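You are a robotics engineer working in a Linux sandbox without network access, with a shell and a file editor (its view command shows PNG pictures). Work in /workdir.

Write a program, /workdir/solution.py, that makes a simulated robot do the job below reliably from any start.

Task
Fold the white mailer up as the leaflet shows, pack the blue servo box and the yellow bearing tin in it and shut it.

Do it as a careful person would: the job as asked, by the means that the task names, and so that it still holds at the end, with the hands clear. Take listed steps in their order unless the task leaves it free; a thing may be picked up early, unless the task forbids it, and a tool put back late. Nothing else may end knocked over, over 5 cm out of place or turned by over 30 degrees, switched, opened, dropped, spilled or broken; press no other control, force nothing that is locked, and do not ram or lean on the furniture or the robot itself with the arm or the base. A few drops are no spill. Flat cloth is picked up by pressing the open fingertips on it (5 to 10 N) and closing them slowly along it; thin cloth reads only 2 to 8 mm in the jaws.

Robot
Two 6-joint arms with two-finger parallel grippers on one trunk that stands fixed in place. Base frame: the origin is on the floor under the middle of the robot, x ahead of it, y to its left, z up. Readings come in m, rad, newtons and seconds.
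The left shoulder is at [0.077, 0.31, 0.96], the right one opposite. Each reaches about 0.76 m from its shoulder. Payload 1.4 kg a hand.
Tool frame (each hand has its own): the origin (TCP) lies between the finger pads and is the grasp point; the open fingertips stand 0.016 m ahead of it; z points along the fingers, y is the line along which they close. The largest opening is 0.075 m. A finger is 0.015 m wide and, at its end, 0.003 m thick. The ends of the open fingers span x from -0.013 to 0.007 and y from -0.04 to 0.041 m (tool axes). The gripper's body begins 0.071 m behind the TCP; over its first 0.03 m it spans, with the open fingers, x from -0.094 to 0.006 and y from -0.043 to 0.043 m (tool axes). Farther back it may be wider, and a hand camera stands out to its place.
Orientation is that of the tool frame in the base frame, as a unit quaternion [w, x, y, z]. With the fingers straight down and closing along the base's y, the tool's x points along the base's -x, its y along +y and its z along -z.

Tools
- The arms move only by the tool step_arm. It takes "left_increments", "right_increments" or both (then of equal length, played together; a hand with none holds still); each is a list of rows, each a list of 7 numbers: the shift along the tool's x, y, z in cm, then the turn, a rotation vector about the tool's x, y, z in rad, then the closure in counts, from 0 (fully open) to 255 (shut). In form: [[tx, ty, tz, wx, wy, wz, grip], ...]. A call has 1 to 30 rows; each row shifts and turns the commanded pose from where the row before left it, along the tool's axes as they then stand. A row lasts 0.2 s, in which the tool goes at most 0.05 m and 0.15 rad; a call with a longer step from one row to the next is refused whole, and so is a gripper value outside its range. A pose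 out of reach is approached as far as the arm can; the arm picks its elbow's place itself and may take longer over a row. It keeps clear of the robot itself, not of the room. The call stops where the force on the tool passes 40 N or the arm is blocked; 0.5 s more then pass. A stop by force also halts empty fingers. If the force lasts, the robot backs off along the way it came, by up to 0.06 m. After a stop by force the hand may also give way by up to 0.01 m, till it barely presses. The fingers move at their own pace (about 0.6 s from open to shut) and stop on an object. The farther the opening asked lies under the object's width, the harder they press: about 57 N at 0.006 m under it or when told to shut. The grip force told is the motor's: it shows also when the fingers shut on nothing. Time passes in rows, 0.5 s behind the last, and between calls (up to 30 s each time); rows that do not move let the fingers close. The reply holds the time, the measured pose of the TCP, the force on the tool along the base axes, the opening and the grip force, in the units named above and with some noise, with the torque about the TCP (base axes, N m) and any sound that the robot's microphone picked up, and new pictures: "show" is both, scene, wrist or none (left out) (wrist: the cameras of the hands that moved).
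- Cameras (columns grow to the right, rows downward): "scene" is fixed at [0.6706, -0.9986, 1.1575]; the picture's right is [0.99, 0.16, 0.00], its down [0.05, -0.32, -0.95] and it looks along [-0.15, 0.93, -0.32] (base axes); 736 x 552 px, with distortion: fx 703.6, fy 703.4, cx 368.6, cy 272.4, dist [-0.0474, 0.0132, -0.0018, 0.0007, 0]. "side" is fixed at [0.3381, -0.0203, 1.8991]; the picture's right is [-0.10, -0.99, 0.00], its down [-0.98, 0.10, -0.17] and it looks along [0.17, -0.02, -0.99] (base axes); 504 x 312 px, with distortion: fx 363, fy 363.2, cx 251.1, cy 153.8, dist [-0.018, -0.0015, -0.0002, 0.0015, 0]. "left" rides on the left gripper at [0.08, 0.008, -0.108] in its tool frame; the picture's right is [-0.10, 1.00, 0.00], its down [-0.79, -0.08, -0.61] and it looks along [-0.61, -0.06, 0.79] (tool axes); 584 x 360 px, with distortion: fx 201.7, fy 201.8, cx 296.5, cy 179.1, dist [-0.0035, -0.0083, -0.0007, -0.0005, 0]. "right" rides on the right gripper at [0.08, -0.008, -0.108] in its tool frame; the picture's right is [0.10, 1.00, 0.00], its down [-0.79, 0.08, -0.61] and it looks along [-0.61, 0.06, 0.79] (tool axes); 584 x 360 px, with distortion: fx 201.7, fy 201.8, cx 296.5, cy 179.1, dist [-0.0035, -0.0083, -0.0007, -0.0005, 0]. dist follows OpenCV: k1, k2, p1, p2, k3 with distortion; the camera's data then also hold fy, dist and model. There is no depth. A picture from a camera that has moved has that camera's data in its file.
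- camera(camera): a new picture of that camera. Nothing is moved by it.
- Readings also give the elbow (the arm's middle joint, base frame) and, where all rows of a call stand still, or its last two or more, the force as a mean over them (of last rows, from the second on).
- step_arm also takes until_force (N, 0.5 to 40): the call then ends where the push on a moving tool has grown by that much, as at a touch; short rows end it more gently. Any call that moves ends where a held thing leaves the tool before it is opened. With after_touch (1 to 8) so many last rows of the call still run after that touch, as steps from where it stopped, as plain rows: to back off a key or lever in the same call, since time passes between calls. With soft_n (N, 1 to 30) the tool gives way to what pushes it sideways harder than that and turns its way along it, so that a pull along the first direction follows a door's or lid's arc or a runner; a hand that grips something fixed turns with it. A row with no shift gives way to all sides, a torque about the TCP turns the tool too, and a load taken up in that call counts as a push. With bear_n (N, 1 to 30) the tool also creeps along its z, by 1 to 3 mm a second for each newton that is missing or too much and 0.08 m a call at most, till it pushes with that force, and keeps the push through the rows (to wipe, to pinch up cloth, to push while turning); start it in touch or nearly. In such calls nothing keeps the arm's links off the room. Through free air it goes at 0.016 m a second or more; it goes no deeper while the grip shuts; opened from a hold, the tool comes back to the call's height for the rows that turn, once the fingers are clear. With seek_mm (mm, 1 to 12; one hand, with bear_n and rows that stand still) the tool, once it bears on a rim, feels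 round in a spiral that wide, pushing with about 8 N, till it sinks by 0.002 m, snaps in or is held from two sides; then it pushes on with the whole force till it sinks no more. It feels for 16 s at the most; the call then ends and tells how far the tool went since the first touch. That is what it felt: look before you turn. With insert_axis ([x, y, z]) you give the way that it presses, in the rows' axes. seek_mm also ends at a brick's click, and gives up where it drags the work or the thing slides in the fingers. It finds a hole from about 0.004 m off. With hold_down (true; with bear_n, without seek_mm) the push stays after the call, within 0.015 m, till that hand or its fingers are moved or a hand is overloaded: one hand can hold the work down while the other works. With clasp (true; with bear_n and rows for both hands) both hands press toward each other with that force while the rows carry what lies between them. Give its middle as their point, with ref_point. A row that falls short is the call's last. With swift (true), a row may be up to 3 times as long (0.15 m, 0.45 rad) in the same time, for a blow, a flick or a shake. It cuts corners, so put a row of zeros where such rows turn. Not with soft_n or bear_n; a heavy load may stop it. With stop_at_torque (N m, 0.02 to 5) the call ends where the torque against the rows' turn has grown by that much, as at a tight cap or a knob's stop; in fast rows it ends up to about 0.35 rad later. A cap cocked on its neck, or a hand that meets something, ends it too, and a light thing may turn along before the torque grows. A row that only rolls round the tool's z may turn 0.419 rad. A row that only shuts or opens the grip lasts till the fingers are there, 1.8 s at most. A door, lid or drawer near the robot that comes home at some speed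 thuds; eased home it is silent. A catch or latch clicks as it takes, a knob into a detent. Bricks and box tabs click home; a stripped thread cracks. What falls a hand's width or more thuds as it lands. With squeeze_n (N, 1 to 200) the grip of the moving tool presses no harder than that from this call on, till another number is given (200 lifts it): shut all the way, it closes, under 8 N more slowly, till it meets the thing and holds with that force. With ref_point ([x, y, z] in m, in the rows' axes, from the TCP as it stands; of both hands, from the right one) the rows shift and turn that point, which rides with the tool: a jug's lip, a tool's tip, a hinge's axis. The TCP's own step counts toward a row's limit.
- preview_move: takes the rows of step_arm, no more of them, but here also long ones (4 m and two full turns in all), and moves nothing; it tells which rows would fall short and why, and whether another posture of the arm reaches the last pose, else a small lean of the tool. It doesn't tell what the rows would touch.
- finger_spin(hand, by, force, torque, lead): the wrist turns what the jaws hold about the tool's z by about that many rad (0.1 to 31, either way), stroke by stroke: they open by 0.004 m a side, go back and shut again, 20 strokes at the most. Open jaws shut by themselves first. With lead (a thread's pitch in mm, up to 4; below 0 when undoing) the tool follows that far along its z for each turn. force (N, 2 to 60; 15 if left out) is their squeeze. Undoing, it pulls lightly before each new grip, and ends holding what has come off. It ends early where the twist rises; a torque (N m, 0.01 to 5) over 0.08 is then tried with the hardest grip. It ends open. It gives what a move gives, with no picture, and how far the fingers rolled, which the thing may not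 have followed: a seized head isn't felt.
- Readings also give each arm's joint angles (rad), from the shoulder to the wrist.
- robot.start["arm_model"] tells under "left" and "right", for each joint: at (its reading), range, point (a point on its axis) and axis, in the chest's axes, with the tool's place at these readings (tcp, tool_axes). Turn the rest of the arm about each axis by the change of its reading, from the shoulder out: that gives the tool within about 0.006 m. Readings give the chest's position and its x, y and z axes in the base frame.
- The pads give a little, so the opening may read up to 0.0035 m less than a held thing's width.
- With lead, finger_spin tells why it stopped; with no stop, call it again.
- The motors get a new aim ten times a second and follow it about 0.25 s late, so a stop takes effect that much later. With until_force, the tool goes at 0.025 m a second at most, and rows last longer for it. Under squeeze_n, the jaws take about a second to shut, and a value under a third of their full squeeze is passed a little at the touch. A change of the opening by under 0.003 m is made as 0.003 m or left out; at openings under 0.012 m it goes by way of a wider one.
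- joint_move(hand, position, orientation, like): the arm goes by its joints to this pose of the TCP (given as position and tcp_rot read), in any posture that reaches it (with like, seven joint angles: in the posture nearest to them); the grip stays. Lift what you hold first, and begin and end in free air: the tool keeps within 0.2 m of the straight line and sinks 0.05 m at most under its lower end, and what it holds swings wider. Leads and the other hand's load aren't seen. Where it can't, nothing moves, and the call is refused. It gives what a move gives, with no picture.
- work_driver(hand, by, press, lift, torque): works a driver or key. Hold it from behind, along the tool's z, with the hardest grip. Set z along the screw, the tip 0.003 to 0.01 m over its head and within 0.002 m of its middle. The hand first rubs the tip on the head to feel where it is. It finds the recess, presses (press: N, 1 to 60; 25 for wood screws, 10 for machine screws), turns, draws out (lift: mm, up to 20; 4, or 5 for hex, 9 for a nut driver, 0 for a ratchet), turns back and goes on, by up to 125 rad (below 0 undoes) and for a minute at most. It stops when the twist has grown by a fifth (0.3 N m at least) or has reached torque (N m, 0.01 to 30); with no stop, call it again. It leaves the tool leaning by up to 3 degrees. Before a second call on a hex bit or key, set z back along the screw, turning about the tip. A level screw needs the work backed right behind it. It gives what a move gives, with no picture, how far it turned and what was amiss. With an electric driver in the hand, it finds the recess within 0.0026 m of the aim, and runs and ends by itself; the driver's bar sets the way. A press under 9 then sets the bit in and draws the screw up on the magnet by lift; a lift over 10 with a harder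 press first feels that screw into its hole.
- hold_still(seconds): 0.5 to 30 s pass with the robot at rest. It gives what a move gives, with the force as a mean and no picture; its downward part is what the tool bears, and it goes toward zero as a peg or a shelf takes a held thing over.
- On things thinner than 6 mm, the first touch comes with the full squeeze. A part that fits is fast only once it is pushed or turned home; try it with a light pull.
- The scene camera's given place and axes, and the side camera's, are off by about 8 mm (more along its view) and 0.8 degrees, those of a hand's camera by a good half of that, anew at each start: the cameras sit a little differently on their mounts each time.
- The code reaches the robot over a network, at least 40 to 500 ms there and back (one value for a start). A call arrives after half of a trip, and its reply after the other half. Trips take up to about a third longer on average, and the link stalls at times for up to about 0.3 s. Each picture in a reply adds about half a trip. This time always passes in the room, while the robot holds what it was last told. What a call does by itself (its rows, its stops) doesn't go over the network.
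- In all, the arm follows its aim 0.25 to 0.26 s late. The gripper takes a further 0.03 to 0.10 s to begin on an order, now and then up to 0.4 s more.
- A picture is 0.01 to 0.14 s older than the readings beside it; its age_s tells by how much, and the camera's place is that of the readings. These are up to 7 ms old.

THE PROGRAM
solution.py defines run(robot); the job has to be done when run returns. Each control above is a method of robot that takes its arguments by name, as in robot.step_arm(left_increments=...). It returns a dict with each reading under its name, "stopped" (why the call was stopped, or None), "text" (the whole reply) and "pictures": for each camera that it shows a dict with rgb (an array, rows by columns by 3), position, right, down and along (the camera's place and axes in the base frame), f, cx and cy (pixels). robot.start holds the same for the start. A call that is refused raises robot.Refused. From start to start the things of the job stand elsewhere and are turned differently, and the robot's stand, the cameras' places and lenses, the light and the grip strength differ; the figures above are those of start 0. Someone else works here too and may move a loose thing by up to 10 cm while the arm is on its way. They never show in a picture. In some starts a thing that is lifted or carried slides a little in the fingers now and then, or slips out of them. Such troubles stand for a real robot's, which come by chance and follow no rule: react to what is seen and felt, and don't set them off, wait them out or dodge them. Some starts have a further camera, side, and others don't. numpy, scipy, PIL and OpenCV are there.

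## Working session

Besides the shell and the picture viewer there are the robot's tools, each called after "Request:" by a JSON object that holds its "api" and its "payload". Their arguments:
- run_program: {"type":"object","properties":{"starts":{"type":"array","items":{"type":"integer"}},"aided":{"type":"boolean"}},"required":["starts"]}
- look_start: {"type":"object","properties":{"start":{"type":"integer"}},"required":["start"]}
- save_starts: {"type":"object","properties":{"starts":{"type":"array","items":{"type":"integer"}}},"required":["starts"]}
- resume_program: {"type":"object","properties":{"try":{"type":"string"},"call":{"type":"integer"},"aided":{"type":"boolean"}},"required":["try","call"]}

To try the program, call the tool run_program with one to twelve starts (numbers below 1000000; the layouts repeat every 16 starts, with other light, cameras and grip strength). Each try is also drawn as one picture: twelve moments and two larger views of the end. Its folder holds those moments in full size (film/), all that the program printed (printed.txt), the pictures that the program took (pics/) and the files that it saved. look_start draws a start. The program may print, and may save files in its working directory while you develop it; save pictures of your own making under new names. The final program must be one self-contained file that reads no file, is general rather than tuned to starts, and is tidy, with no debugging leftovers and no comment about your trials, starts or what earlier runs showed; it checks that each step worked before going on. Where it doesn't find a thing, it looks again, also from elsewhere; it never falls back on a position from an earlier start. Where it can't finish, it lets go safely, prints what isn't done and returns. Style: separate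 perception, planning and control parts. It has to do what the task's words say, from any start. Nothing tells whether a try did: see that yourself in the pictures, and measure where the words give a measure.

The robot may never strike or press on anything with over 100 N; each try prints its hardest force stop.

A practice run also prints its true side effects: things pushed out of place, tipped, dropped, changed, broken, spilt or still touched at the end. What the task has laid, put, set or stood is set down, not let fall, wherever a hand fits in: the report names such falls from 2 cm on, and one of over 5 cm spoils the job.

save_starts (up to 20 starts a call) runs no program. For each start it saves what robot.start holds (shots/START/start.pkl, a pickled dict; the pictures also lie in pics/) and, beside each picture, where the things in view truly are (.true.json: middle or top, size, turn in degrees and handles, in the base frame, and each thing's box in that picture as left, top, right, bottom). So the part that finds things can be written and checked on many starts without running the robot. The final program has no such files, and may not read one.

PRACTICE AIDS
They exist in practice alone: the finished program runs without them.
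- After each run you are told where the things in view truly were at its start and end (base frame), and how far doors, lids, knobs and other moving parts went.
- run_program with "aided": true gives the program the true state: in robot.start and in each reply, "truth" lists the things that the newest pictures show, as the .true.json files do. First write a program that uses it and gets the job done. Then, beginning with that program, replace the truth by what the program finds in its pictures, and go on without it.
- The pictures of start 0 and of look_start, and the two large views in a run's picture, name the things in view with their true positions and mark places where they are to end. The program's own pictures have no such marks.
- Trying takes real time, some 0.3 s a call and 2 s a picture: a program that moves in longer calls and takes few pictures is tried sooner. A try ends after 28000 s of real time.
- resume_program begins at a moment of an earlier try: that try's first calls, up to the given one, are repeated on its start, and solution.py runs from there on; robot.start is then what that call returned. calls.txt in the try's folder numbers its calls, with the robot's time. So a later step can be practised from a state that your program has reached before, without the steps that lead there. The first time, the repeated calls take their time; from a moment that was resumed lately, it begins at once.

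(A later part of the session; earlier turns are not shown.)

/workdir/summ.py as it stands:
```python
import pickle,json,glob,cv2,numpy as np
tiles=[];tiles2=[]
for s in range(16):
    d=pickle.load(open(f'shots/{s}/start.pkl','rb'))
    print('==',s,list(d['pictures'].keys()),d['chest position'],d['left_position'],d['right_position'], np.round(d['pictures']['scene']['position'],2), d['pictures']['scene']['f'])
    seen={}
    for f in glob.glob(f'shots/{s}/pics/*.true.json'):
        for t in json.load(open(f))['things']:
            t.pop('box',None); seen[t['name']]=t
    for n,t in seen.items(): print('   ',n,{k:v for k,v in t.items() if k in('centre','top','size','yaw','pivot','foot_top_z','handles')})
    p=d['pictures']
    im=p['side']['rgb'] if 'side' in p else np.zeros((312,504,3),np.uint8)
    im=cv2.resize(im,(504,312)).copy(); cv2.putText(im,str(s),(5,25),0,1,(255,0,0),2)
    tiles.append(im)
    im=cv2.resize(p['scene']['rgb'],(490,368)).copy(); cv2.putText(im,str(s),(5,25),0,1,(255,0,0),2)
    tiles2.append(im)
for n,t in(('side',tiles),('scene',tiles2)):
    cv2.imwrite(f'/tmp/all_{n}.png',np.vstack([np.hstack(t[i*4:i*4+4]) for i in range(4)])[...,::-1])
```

View /tmp/all_side.png

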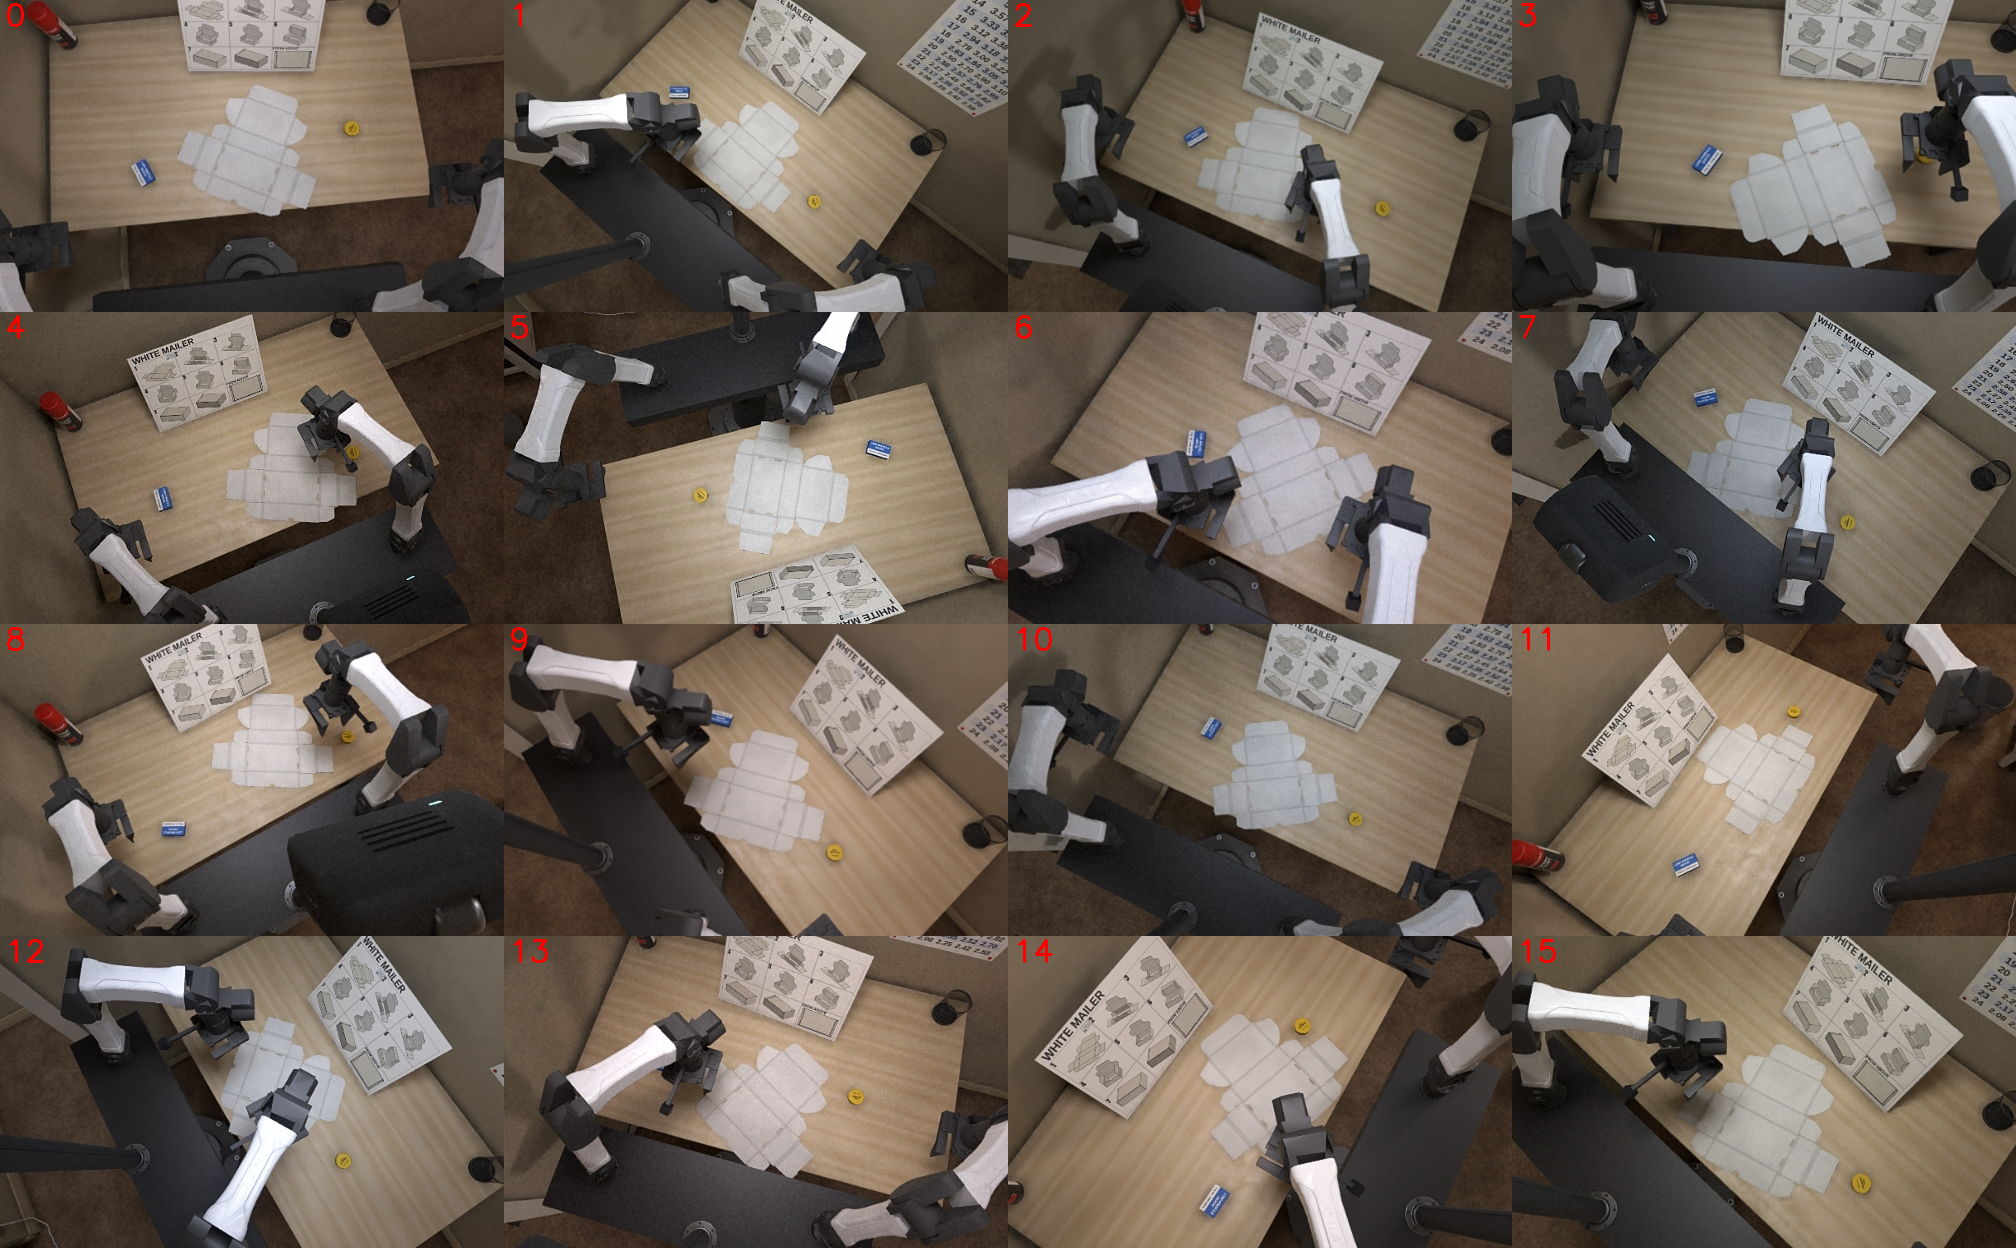

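View /tmp/all_scene.png

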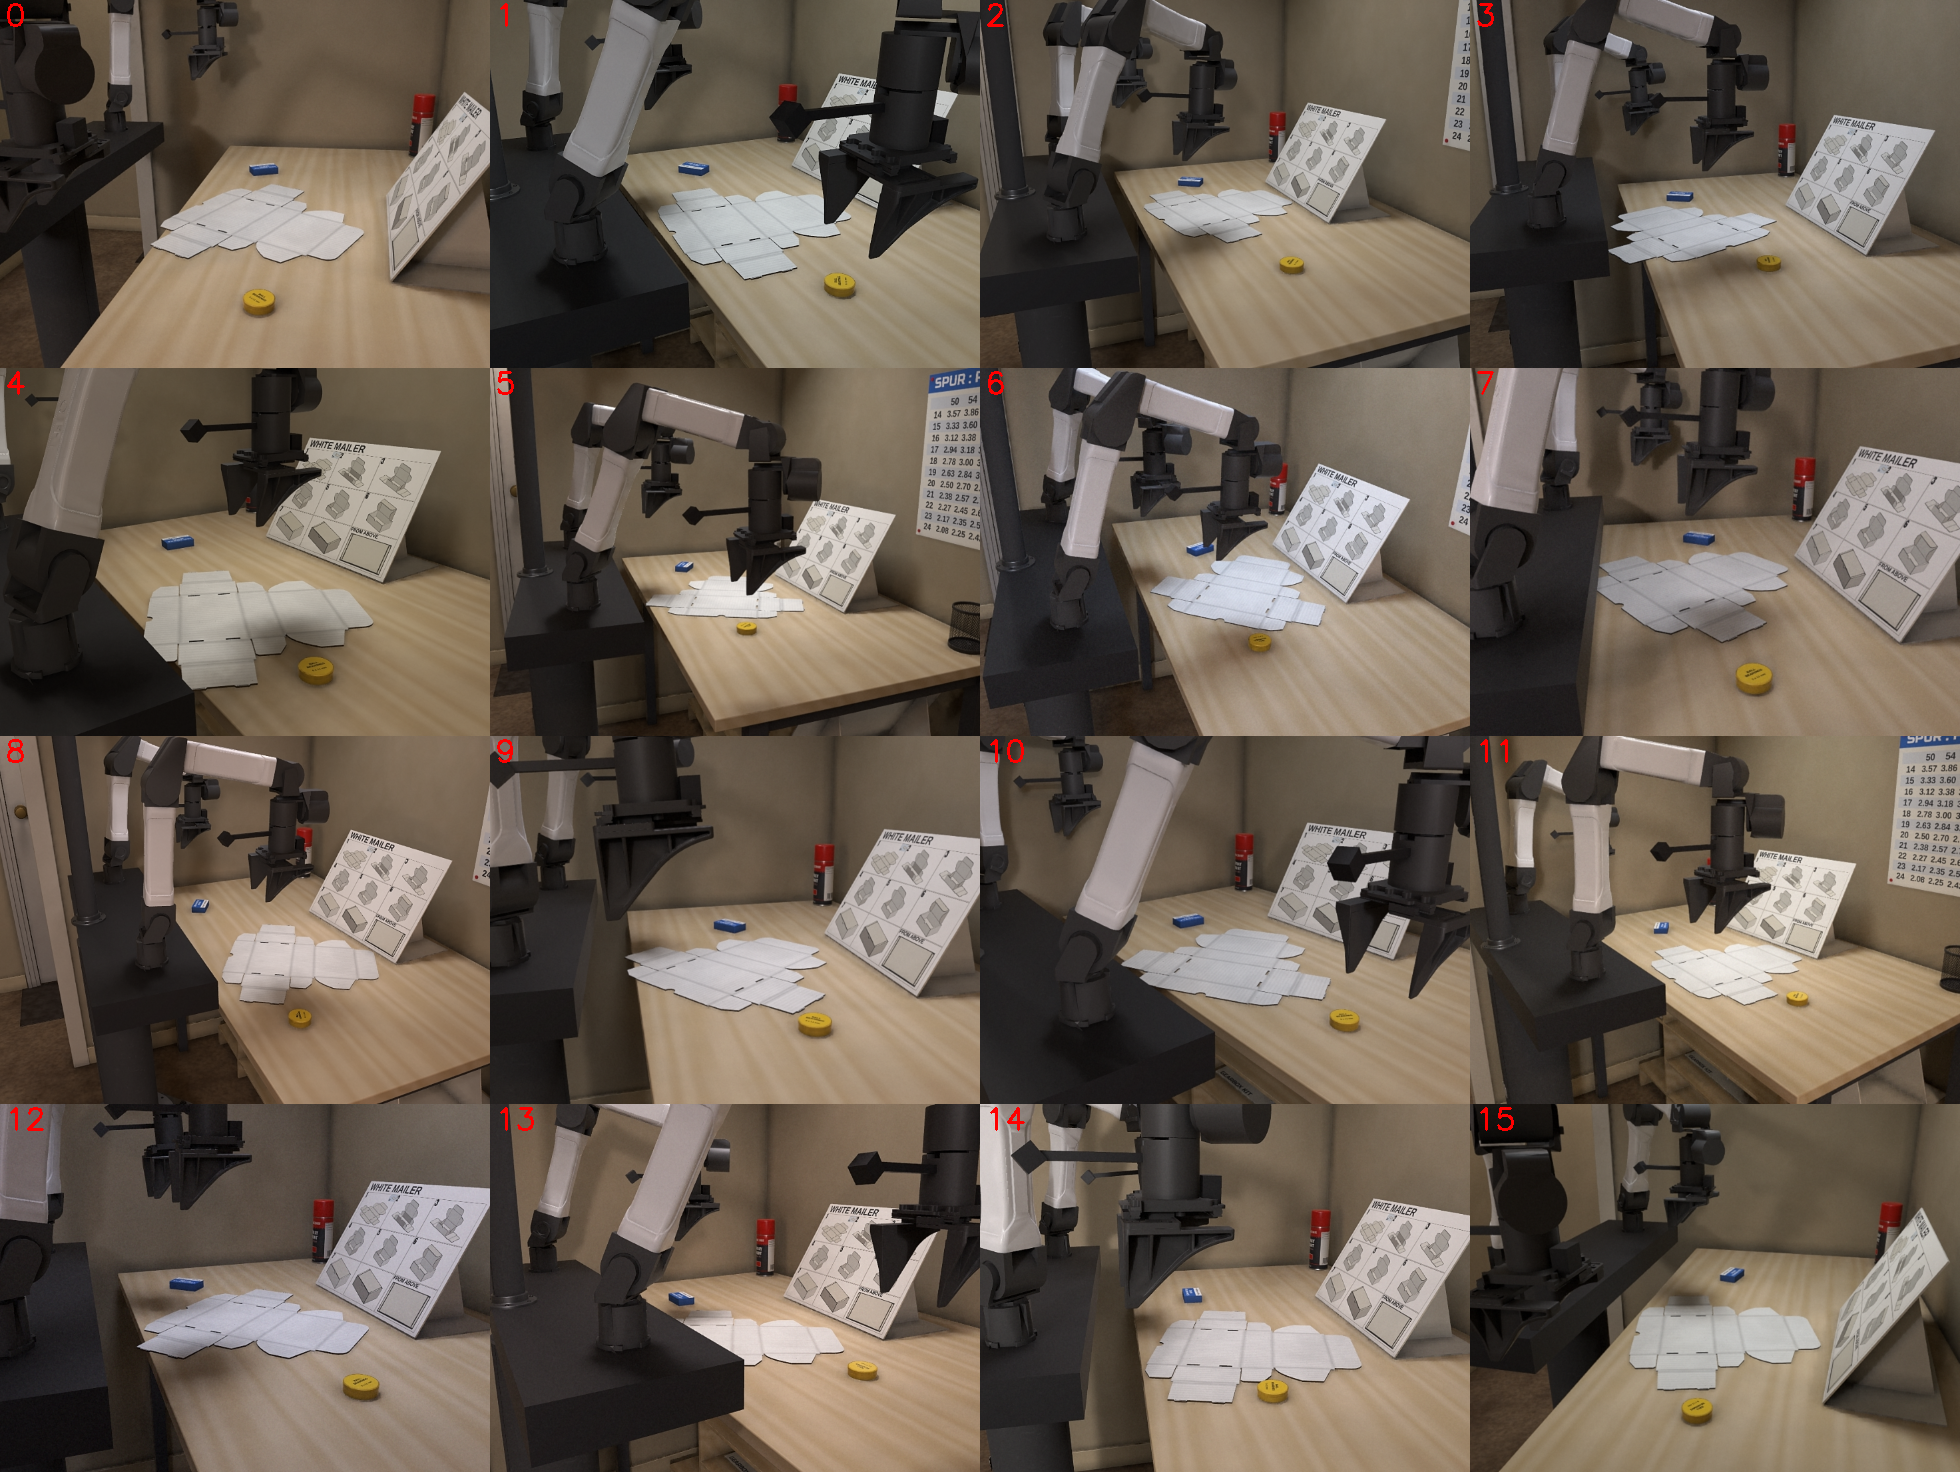

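```bash
cd /workdir; cat > geo.py <<'E'
import pickle,json,glob,numpy as np,collections
acc=collections.defaultdict(list);info={}
for s in range(16):
    seen={}
    for f in glob.glob(f'shots/{s}/pics/*.true.json'):
        for t in json.load(open(f))['things']: seen[t['name']]=t
    m=seen['white mailer'];c=np.array(m['centre'][:2]);a=np.radians(m['yaw'])
    R=np.array([[np.cos(a),-np.sin(a)],[np.sin(a),np.cos(a)]])
    for n,t in seen.items():
        if 'pivot' in t:
            h=t.get('handles',[t['centre']])[0]
            acc[n].append(np.r_[(np.array(t['pivot'][:2])-c)@R,(np.array(t['centre'][:2])-c)@R,(np.array(h[:2])-c)@R,np.array(t['axis'][:2])@R/1000]*1000);info[n]=(t['shut_open'],t['now'])
for n in sorted(acc): print(n,len(acc[n]),np.round(np.mean(acc[n],0),1),info[n])
E
python3 geo.py
cat > solution.py <<'E'
import numpy as np, cv2
from scipy.spatial.transform import Rotation as Rot
def q2R(q): return Rot.from_quat([q[1],q[2],q[3],q[0]]).as_matrix()
def R2q(R):
    x,y,z,w=Rot.from_matrix(R).as_quat(); return [w,x,y,z]
def rows_to(p0,R0,p1,R1,grip,step=0.03,rs=0.12):
    n=max(1,int(np.ceil(max(np.linalg.norm(p1-p0)/step,Rot.from_matrix(R0.T@R1).magnitude()/rs))))
    w=Rot.from_matrix(R0.T@R1).as_rotvec()/n; R=R0; out=[]
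    for i in range(n):
        out.append([*(R.T@(p1-p0)/n*100),*w,grip]); R=R@Rot.from_rotvec(w).as_matrix()
    return out
DOWN=np.diag([-1.,1,-1])
def run(robot):
    st=robot.start
    def go(h,p,R,grip=0):
        nonlocal st
        rows=rows_to(np.array(st[h+'_position']),q2R(st[h+'_tcp_rot']),np.array(p),R,grip)
        st=robot.step_arm(**{h+'_increments':rows})
        print(st['text'])
    def cam(c,n):
        r=robot.camera(camera=c); print(r['text'],r.keys())
    ry=lambda a:Rot.from_euler('y',a,degrees=True).as_matrix()
    rz=lambda a:Rot.from_euler('z',a,degrees=True).as_matrix()
    go('right',[0.45,-0.1,1.05],DOWN)
    cam('right',0)
    go('right',[0.66,-0.06,0.98],DOWN@ry(0))
    cam('right',0)
    go('right',[0.70,-0.06,1.02],ry(-30)@DOWN)
    cam('right',0)
    go('right',[0.70,-0.06,1.05],ry(-50)@DOWN)
    cam('right',0)
    go('right',[0.52,-0.06,0.9],ry(20)@DOWN)
    cam('right',0)
    go('right',[0.52,-0.06,0.85],DOWN,255)
    cam('right',0);cam('scene',0)
E
```

```text
white mailer back wall 13 [-0.1 56.4 -0.3 86.1 -0.3 86.1  1.   0. ] ([90.0, 0.0], -0.0)
white mailer front wall 14 [  0.  -56.6   0.1 -85.9   0.1 -85.9  -1.   -0. ] ([90.0, 0.0], 0.0)
white mailer left back ear 10 [ -95.    86.5 -119.9   84.5 -139.6   80.5   -0.     1. ] ([90.0, 0.0], 0.0)
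white mailer left front ear 12 [ -94.8  -87.  -119.8  -85.  -139.5  -80.9   -0.     1. ] ([90.0, 0.0], -0.0)
white mailer left inner wall 11 [-1.642e+02 -2.000e-01 -1.931e+02 -1.000e-01 -2.145e+02 -1.000e-01
  0.000e+00  1.000e+00] ([90.0, 0.0], 0.0)
white mailer left lid wing 7 [ -87.1  168.6 -108.8  171.2 -129.1  182.7    0.     1. ] ([90.0, 0.0], 0.0)
white mailer left outer wall 13 [ -98.4   -0.2 -127.9   -0.2 -127.9   -0.2   -0.     1. ] ([90.0, 0.0], -0.0)
white mailer left wall top 10 [-157.4   -0.2 -160.8   -0.2 -160.8   -0.2    0.     1. ] ([90.0, 0.0], 0.0)
white mailer lid 8 [ -0.2 115.4  -0.2 170.3  -0.2 170.3   1.    0. ] ([90.0, 0.0], -0.0)
white mailer right back ear 9 [ 94.6  86.7 119.7  84.7 139.3  80.8   0.   -1. ] ([90.0, 0.0], 0.0)
white mailer right front ear 14 [ 94.9 -86.7 119.7 -84.8 139.3 -80.8   0.   -1. ] ([90.0, 0.0], -0.0)
white mailer right inner wall 11 [ 1.641e+02  1.000e-01  1.931e+02  2.000e-01  2.143e+02  3.000e-01
  0.000e+00 -1.000e+00] ([90.0, 0.0], 0.0)
white mailer right lid wing 6 [ 87.  168.9 108.4 171.2 128.7 183.2   0.   -1. ] ([90.0, 0.0], 0.0)
white mailer right outer wall 13 [ 9.83e+01 -1.00e-01  1.28e+02 -0.00e+00  1.28e+02 -0.00e+00  0.00e+00
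 -1.00e+00] ([90.0, 0.0], -0.0)
white mailer right wall top 11 [157.2   0.3 161.    0.3 161.    0.3   0.   -1. ] ([90.0, 0.0], 0.0)
white mailer tuck flap 3 [ -0.5 225.2  -0.7 251.1  -0.3 269.    1.    0. ] ([90.0, 0.0], -0.0)
```

Request:
{"api": "run_program", "payload": {"starts": [0]}}

```text
start 0: the program ran to its end; ended at 13 s after 13 calls; force stops 0; side effects: none; picture: runs/002_start0/film.png
truly, at the start (base frame, m): white mailer middle [0.485, -0.023, 0.741], turned -117.0 degrees; blue servo box middle [0.505, 0.303, 0.75], turned -156.0 degrees; white mailer inside top [0.489, -0.025, 0.743], turned -117.0 degrees; yellow bearing tin middle [0.582, -0.377, 0.748], turned -38.0 degrees; white mailer right inner wall middle [0.398, -0.196, 0.741], turned to 0.0 degrees (shut 90.0, open 0.0); white mailer right wall top middle [0.413, -0.167, 0.741], turned to 0.0 degrees (shut 90.0, open 0.0)
truly, at the end (base frame, m): white mailer middle [0.485, -0.023, 0.741], turned -117.0 degrees; blue servo box middle [0.505, 0.303, 0.75], turned -156.0 degrees; white mailer inside top [0.489, -0.025, 0.743], turned -117.0 degrees; yellow bearing tin middle [0.582, -0.377, 0.748], turned -38.0 degrees; white mailer right back ear middle [0.507, -0.169, 0.741], turned to 0.0 degrees (shut 90.0, open 0.0); white mailer back wall middle [0.562, -0.062, 0.741], turned to -0.0 degrees (shut 90.0, open 0.0); white mailer right lid wing middle [0.589, -0.198, 0.741], turned to 0.0 degrees (shut 90.0, open 0.0); white mailer right outer wall middle [0.427, -0.138, 0.741], turned to -0.0 degrees (shut 90.0, open 0.0); white mailer lid middle [0.637, -0.1, 0.741], turned to -0.0 degrees (shut 90.0, open 0.0); white mailer right wall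 top middle [0.413, -0.167, 0.741], turned to 0.0 degrees (shut 90.0, open 0.0); white mailer right inner wall middle [0.398, -0.196, 0.741], turned to 0.0 degrees (shut 90.0, open 0.0); white mailer right front ear middle [0.355, -0.092, 0.741], turned to -0.0 degrees (shut 90.0, open 0.0); white mailer tuck flap middle [0.709, -0.137, 0.741], turned to -0.0 degrees (shut 90.0, open 0.0); white mailer front wall middle [0.408, 0.015, 0.741], turned to 0.0 degrees (shut 90.0, open 0.0); white mailer left back ear middle [0.615, 0.045, 0.741], turned to 0.0 degrees (shut 90.0, open 0.0); white mailer left lid wing middle [0.687, -0.004, 0.741], turned to 0.0 degrees (shut 90.0, open 0.0)
truly, parts that move: white mailer right inner wall turns from 90 (shut) to 0 (open) degrees: 0 at the start, 0 to 0 on the way, 0 at the end; white mailer right wall top turns from 90 (shut) to 0 (open) degrees: 0 at the start, 0 to 0 on the way, 0 at the end; white mailer right outer wall turns from 90 (shut) to 0 (open) degrees: -0 at the start, -0 to -0 on the way, -0 at the end; white mailer right back ear turns from 90 (shut) to 0 (open) degrees: 0 at the start, 0 to 0 on the way, 0 at the end; white mailer right front ear turns from 90 (shut) to 0 (open) degrees: -0 at the start, -0 to -0 on the way, -0 at the end; white mailer right lid wing turns from 90 (shut) to 0 (open) degrees: 0 at the start, 0 to 0 on the way, 0 at the end; white mailer back wall turns from 90 (shut) to 0 (open) degrees: -0 at the start, -0 to -0 on the way, -0 at the end; white mailer front wall turns from 90 (shut) to 0 (open) degrees: 0 at the start, 0 to 0 on the way, 0 at the end
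0.398, 1.412, 1.658, 0.243]
right_elbow: [0.2728, -0.244, 1.1318]
right hand out of reach, approached as far as the arm can: row 4 (row 4: joint 4 at its end (1 is at the shoulder); short by 0.011 m and 0.017 rad)
right joints allow a turn about the tool's z of: [1.745, -2.269]
chest position: [0.0, -0.0, 0.9599]
chest axes: [[1.0, 0.0, 0.0], [0.0, 1.0, 0.0], [0.0, 0.0, 1.0]]
taken dict_keys(['stopped', 'text', 'taken', 'pictures'])
time_s: 9.8
left_position: [0.2728, 0.4532, 1.0092]
left_tcp_rot: [-0.002, -0.002, 1.0, 0.006]
left_contact_force: [-0.6, -0.6, 0.0]
left_torque: [0.02, 0.03, 0.01]
left_gripper_width: 0.075
left_gripper_force: 0.1
left_joint angles: [-0.531, 0.103, 0.0, 1.602, 1.433, 1.583, -0.527]
left_elbow: [0.1009, 0.3239, 1.223]
right_position: [0.5449, -0.1755, 1.012]
right_tcp_rot: [0.207, 0.001, 0.978, 0.01]
right_contact_force: [2.7, 0.2, 0.0]
right_torque: [0.13, -0.49, 0.02]
right_gripper_width: 0.075
right_gripper_force: 0.1
right_joint angles: [0.258, 0.871, 0.0, 0.447, 1.415, 1.656, 0.243]
right_elbow: [0.2739, -0.2431, 1.1299]
right hand out of reach, approached as far as the arm can: row 1 (row 1: joint 4 at its end (1 is at the shoulder); short by 0.021 m and 0.105 rad)
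right joints allow a turn about the tool's z of: [1.745, -2.269]
chest position: [0.0, -0.0, 0.9599]
chest axes: [[1.0, 0.0, 0.0], [0.0, 1.0, 0.0], [0.0, 0.0, 1.0]]
taken dict_keys(['stopped', 'text', 'taken', 'pictures'])
time_s: 12.1
left_position: [0.2728, 0.4533, 1.0092]
left_tcp_rot: [-0.002, -0.002, 1.0, 0.006]
left_contact_force: [-0.4, -0.3, -0.5]
left_torque: [0.0, 0.0, 0.0]
left_gripper_width: 0.075
left_gripper_force: 0.0
left_joint angles: [-0.532, 0.103, 0.0, 1.602, 1.433, 1.583, -0.527]
left_elbow: [0.1009, 0.3239, 1.223]
right_position: [0.5322, -0.118, 0.939]
right_tcp_rot: [0.135, 0.0, 0.991, 0.018]
right_contact_force: [1.2, 0.4, -0.3]
right_torque: [0.22, -0.64, 0.02]
right_gripper_width: 0.0
right_gripper_force: 39.3
right_joint angles: [0.358, 1.018, 0.0, 0.457, 1.401, 1.63, 0.349]
right_elbow: [0.2889, -0.2139, 1.099]
right hand out of reach, approached as far as the arm can: row 4 (row 4: joint 4 at its end (1 is at the shoulder); short by 0.018 m and 0.052 rad)
right joints allow a turn about the tool's z of: [1.745, -0.175]
chest position: [0.0, -0.0, 0.9599]
chest axes: [[1.0, 0.0, 0.0], [0.0, 1.0, 0.0], [0.0, 0.0, 1.0]]
taken dict_keys(['stopped', 'text', 'taken', 'pictures'])
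taken dict_keys(['stopped', 'text', 'taken', 'pictures'])
```

```bash
cd /workdir; ls runs/002_start0 runs/002_start0/pics runs/002_start0/film; cat runs/002_start0/calls.txt | cut -c1-200; grep -E "right_position|right_tcp|right_joint|out of reach" runs/002_start0/printed.txt
```

```text
runs/002_start0:
calls.txt
film
film.png
pics
printed.txt
solution.py

runs/002_start0/film:
00_0s.png
01_0s.png
02_6s.png
03_6s.png
04_6s.png
05_12s.png
06_12s.png
07_13s.png
08_13s.png
09_13s.png
10_13s.png
11_13s.png

runs/002_start0/pics:
000_left.json
000_left.png
000_right.json
000_right.png
000_scene.json
000_scene.png
000_side.json
000_side.png
002_right.json
002_right.png
004_right.json
004_right.png
007_right.json
007_right.png
009_right.json
009_right.png
011_right.json
011_right.png
014_right.json
014_right.png
015_scene.json
015_scene.png
1 2.7 s step_arm
2 3.1 s camera
3 4.3 s step_arm
4 4.7 s camera
5 6.1 s step_arm
6 6.4 s camera
7 8.2 s step_arm
8 8.6 s camera
9 9.8 s step_arm
10 10.1 s camera
11 12.1 s step_arm
12 12.4 s camera
13 13.0 s camera
right_position: [0.3975, -0.2738, 1.011]
right_tcp_rot: [0.013, -0.001, 1.0, 0.002]
right_joint angles: [0.068, 0.426, 0.0, 1.176, 1.511, 1.569, 0.066]
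right hand out of reach, approached as far as the arm can: row 10 (row 10: joint 4 at its end (1 is at the shoulder); short by 0.011 m and 0.0 rad)
right_position: [0.4054, -0.2675, 1.0083]
right_tcp_rot: [0.016, -0.001, 1.0, 0.002]
right_joint angles: [0.084, 0.457, 0.0, 1.141, 1.511, 1.569, 0.08]
right hand out of reach, approached as far as the arm can: row 1 (row 1: joint 4 at its end (1 is at the shoulder); short by 0.019 m and 0.0 rad)
right_position: [0.4436, -0.2412, 1.0091]
right_tcp_rot: [0.058, 0.001, 0.998, 0.002]
right_joint angles: [0.141, 0.567, 0.0, 0.962, 1.499, 1.585, 0.143]
right hand out of reach, approached as far as the arm can: row 2 (row 2: joint 4 at its end (1 is at the shoulder); short by 0.011 m and 0.0 rad)
right_position: [0.5503, -0.1745, 1.0298]
right_tcp_rot: [0.235, 0.003, 0.972, 0.017]
right_joint angles: [0.258, 0.862, 0.0, 0.398, 1.412, 1.658, 0.243]
right hand out of reach, approached as far as the arm can: row 4 (row 4: joint 4 at its end (1 is at the shoulder); short by 0.011 m and 0.017 rad)
right_position: [0.5449, -0.1755, 1.012]
right_tcp_rot: [0.207, 0.001, 0.978, 0.01]
right_joint angles: [0.258, 0.871, 0.0, 0.447, 1.415, 1.656, 0.243]
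right hand out of reach, approached as far as the arm can: row 1 (row 1: joint 4 at its end (1 is at the shoulder); short by 0.021 m and 0.105 rad)
right_position: [0.5322, -0.118, 0.939]
right_tcp_rot: [0.135, 0.0, 0.991, 0.018]
right_joint angles: [0.358, 1.018, 0.0, 0.457, 1.401, 1.63, 0.349]
right hand out of reach, approached as far as the arm can: row 4 (row 4: joint 4 at its end (1 is at the shoulder); short by 0.018 m and 0.052 rad)
```

View /workdir/runs/002_start0/film.png

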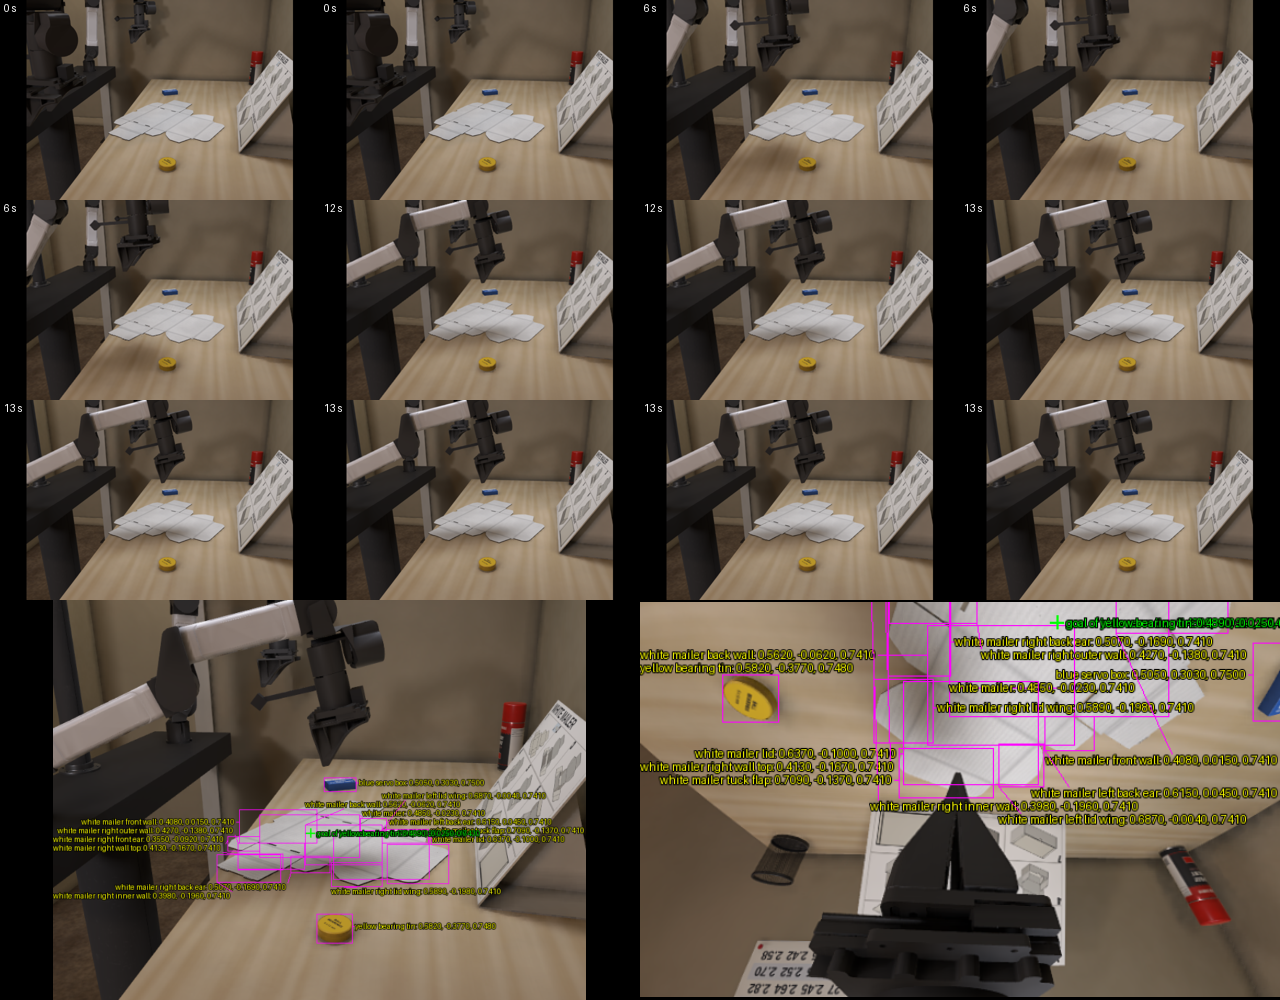

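```bash
cd /workdir; cat > leaf.py <<'E'
import pickle,cv2,numpy as np
out=[]
for s,q in((7,[(1834-1470,447-368),(1960+10-1470,462-368),(1902-1470,641-368),(1795-1470,555-368)]),(4,[(309,436-368),(440,450-368),(386,582-368),(267,534-368)])):
    im=pickle.load(open(f'shots/{s}/start.pkl','rb'))['pictures']['scene']['rgb']
    q=np.float32(q)*736/490
    H=cv2.getPerspectiveTransform(q,np.float32([(20,20),(920,20),(920,880),(20,880)]))
    out.append(cv2.warpPerspective(im,H,(940,900),flags=cv2.INTER_CUBIC))
cv2.imwrite('/tmp/a.png',np.hstack(out)[...,::-1])
E
python3 leaf.py
```

```text
(no output)
```

View /tmp/a.png

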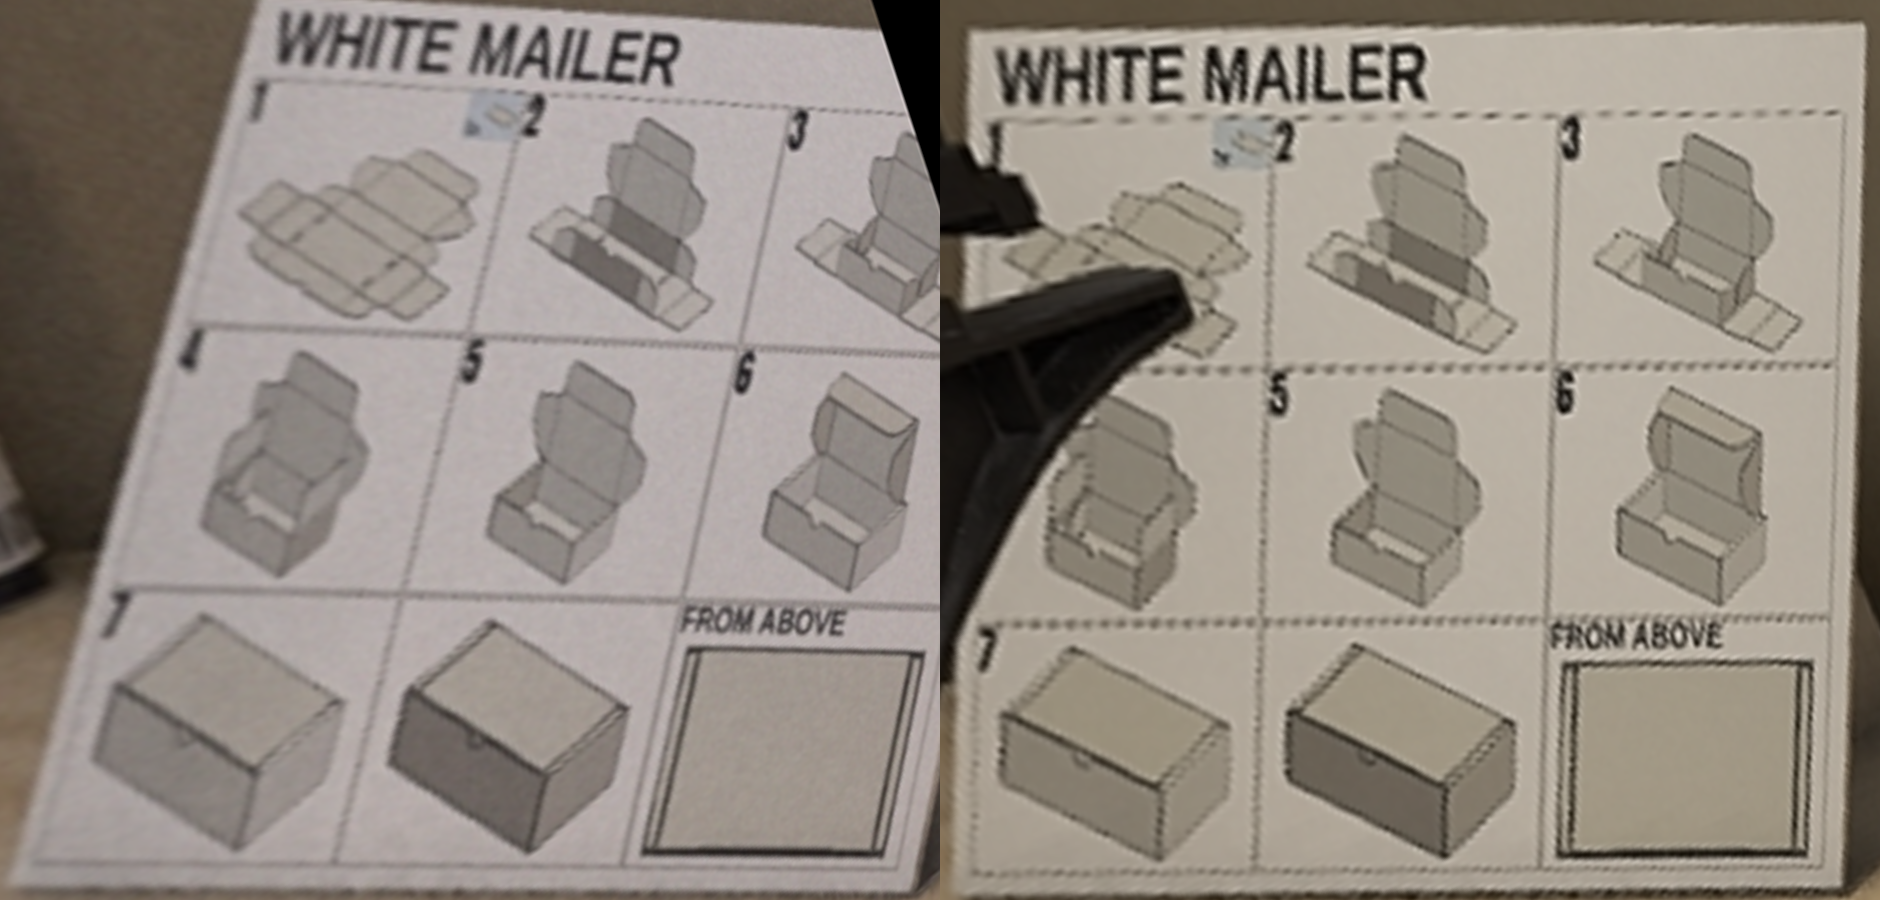

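```bash
mkdir -p /workdir/dev && cd /workdir && mv summ.py geo.py leaf.py dev/ && cat > dev/k0.py <<'E'
import pickle,numpy as np
from scipy.spatial.transform import Rotation as Rot
np.set_printoptions(precision=4,suppress=True,linewidth=150)
for s in (0,3,7):
  d=pickle.load(open(f'shots/{s}/start.pkl','rb'))
  for h in('left','right'):
    m=d['arm_model'][h]
    P=np.array(m['point']);A=np.array(m['axis']);at=np.array(m['at'])
    # go to q0
    q=np.array([0,0,0,np.pi/2,np.pi/2,np.pi/2,0])
    T=np.eye(4);pts=[];ax=[]
    for i in range(7):
        pts.append(T[:3,:3]@P[i]+T[:3,3]);ax.append(T[:3,:3]@A[i])
        if i==2: continue
        R=Rot.from_rotvec(A[i]/np.linalg.norm(A[i])*(q[i]-at[i])).as_matrix();M=np.eye(4);M[:3,:3]=R;M[:3,3]=P[i]-R@P[i];T=T@M
    if s==0: print(h);print(np.c_[pts,ax])
    print(T[:3,:3]@m['tcp']+T[:3,3],(T[:3,:3]@np.array(m['tool_axes']).T).ravel())
E
python3 dev/k0.py
```

```text
left
[[ 0.06    0.3    -0.0409  0.      0.     -1.    ]
 [ 0.08    0.2999  0.     -0.      1.      0.    ]
 [ 0.08    0.2999  0.      0.      0.      0.    ]
 [ 0.08    0.3     0.264  -0.      1.     -0.    ]
 [ 0.325   0.2999  0.324  -0.      1.      0.    ]
 [ 0.3646  0.3     0.25    1.      0.      0.    ]
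 [ 0.325   0.3     0.2147 -0.      0.      1.    ]]
[0.281  0.3    0.0837] [-1. -0.  0.  0.  1. -0.  0. -0. -1.]
right
[[ 0.06   -0.3    -0.0409  0.      0.      1.    ]
 [ 0.08   -0.3     0.     -0.      1.      0.    ]
 [ 0.08   -0.3     0.      0.      0.      0.    ]
 [ 0.08   -0.3     0.264  -0.      1.     -0.    ]
 [ 0.325  -0.3     0.324  -0.      1.      0.    ]
 [ 0.3645 -0.3     0.25   -1.     -0.0001  0.0002]
 [ 0.325  -0.3     0.2146 -0.0002  0.0001 -1.    ]]
[ 0.281  -0.3     0.0837] [-1.      0.0001 -0.0002 -0.      1.      0.0001  0.0001  0.     -1.    ]
[0.281  0.3    0.0837] [-1.      0.0001 -0.      0.      1.0001 -0.     -0.     -0.     -1.    ]
[ 0.281  -0.3     0.0837] [-1.      0.0001 -0.0001  0.0001  1.      0.      0.0001  0.     -1.    ]
[0.281  0.3    0.0837] [-1.      0.     -0.0001  0.      1.     -0.      0.0001 -0.0001 -1.    ]
[ 0.2809 -0.3     0.0836] [-1.     -0.     -0.0002 -0.0001  1.     -0.      0.0002 -0.     -1.    ]
```

```bash
cd /workdir && cat > dev/kin.py <<'E'
import numpy as np
from scipy.spatial.transform import Rotation as Rot
np.set_printoptions(precision=4,suppress=True,linewidth=170)
DOWN=np.diag([-1.,1,-1])
def rx(a): c,s=np.cos(a),np.sin(a); return np.array([[1,0,0],[0,c,-s],[0,s,c]])
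def ry(a): c,s=np.cos(a),np.sin(a); return np.array([[c,0,s],[0,1,0],[-s,0,c]])
def rz(a): c,s=np.cos(a),np.sin(a); return np.array([[c,-s,0],[s,c,0],[0,0,1]])
def q2R(q): return Rot.from_quat([q[1],q[2],q[3],q[0]]).as_matrix()
def R2q(R):
    x,y,z,w=Rot.from_matrix(R).as_quat(); return [w,x,y,z]
def rv(R): return Rot.from_matrix(R).as_rotvec()
def ev(w): return Rot.from_rotvec(w).as_matrix()
def unit(v): v=np.asarray(v,float); return v/np.linalg.norm(v)
D=np.radians
SG={'left':-1,'right':1}
LO=np.array([-2.58309,-1.53589,0.03491,-1.53589,0.03491,-2.05949]);HI=np.array([3.01942,2.05949,3.05433,1.53589,3.10669,2.05949])
TOOL=np.array([0.044,0,0.1663]);LU=0.264;LF=np.hypot(.245,.06);BEND=np.arctan2(.06,.245)
def chain(h,q):
    s=SG[h];B=np.array([0.06,-0.3*s,0.96]);R1=rz(s*q[0]);p2=B+R1@[0.02,0,0]
    R2=R1@ry(q[1]);p3=p2+R2@[0,0,LU];R3=R1@ry(q[1]+q[2]);p4=p3+R3@[-0.06,0,0.245]
    R4=R1@ry(q[1]+q[2]+q[3]-np.pi);W=p4+R4@[0,0,-0.074];R5=R4@rx(-s*(q[4]-np.pi/2));R=R5@rz(-s*q[5])@DOWN
    pts=np.array([B,p2,p3,p4,W,W]);ax=np.array([[0,0,s],R1[:,1],R1[:,1],R1[:,1],-s*R4[:,0],-s*R5[:,2]])
    return W+R@TOOL,R,pts,ax
def fk(h,q): return chain(h,q)[:2]
def ik(h,p,R):
    s=SG[h];W=p-R@TOOL-np.array([0.06,-0.3*s,0.96]);a=np.arctan2(W[1],W[0])
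    M=rz(-a)@R@DOWN
    c=-np.arcsin(np.clip(M[1,2],-1,1));b=np.arctan2(M[0,2],M[2,2]);d=np.arctan2(M[1,0],M[1,1])
    r=np.hypot(W[0],W[1])-0.02+0.074*np.sin(b);z=W[2]+0.074*np.cos(b)
    k=(r*r+z*z-LU*LU-LF*LF)/(2*LU*LF)
    if abs(k)>1: return None
    e=np.arccos(k);q2=np.arctan2(r,z)-np.arctan2(LF*np.sin(e),LU+LF*np.cos(e));q3=e+BEND
    return np.array([s*a,q2,q3,b+np.pi-q2-q3,np.pi/2-s*c,-s*d])
def margin(h,p,R):
    q=ik(h,np.asarray(p,float),R)
    if q is None: return -1
    return min((q-LO).min(),(HI-q).min(),q[2]-BEND-0.15)
def J6(r,h): return np.delete(np.array(r[h+'_joint angles']),2)
if __name__=='__main__':
    import pickle
    d=pickle.load(open('shots/0/start.pkl','rb'))
    for h in SG:
        q=J6(d,h);p,R=fk(h,q);print(p,d[h+'_position'],rv(R.T@q2R(d[h+'_tcp_rot'])),ik(h,p,R)-q)
    print('max radial TCP reach (from J1 axis) by z and outward tilt; roll 0 / 90')
    for z in(0.76,0.8,0.85,0.9,0.95,1.0,1.05):
        o=[]
        for t in(-30,-15,0,15,30,45,60):
            c=[]
            for roll in(0,90):
                rs=[r for r in np.arange(0.1,0.8,0.005) if margin('right',[0.06+r,-0.3,z],ry(-D(t))@rz(D(roll))@DOWN)>0.03]
                c.append('%.2f-%.2f'%(min(rs),max(rs)) if rs else '    -    ')
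            o.append('/'.join(c))
        print(z,' | '.join(o))
E
python3 dev/kin.py
```

```text
[0.2727 0.4529 1.0091] [0.2728, 0.4532, 1.0092] [0.0003 0.0009 0.    ] [ 0. -0. -0.  0.  0.  0.]
[ 0.3129 -0.5377  0.9553] [0.3128, -0.5375, 0.9556] [-0.0001 -0.0013 -0.0001] [-0. -0. -0.  0.  0. -0.]
max radial TCP reach (from J1 axis) by z and outward tilt; roll 0 / 90
0.76 0.10-0.35/0.10-0.38 | 0.10-0.43/0.10-0.47 | 0.10-0.49/0.10-0.53 | 0.13-0.55/0.16-0.59 | 0.19-0.62/0.23-0.65 | 0.26-0.67/0.28-0.70 | 0.32-0.72/0.10-0.73
0.8 0.10-0.34/0.10-0.36 | 0.10-0.42/0.10-0.45 | 0.10-0.48/0.10-0.53 | 0.10-0.55/0.13-0.59 | 0.17-0.61/0.21-0.65 | 0.25-0.67/0.28-0.70 | 0.30-0.72/0.10-0.74
0.85 0.10-0.31/0.10-0.32 | 0.10-0.39/0.10-0.43 | 0.10-0.47/0.10-0.52 | 0.10-0.54/0.10-0.58 | 0.10-0.60/0.10-0.64 | 0.14-0.66/0.10-0.70 | 0.29-0.72/0.10-0.74
0.9 0.10-0.26/0.10-0.26 | 0.10-0.36/0.10-0.39 | 0.10-0.45/0.10-0.49 | 0.10-0.52/0.10-0.56 | 0.10-0.59/0.10-0.63 | 0.12-0.65/0.10-0.69 | 0.19-0.71/0.10-0.74
0.95 0.10-0.13/    -     | 0.10-0.29/0.10-0.31 | 0.10-0.41/0.10-0.45 | 0.10-0.50/0.10-0.54 | 0.10-0.57/0.10-0.61 | 0.10-0.64/0.12-0.68 | 0.16-0.70/0.14-0.73
1.0     -    /    -     |     -    /    -     | 0.11-0.34/0.15-0.38 | 0.10-0.46/0.11-0.51 | 0.10-0.54/0.11-0.59 | 0.10-0.61/0.13-0.66 | 0.13-0.68/0.15-0.71
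1.05     -    /    -     |     -    /    -     |     -    /    -     | 0.14-0.40/0.16-0.46 | 0.10-0.50/0.13-0.56 | 0.10-0.58/0.14-0.63 | 0.13-0.66/0.16-0.70
```

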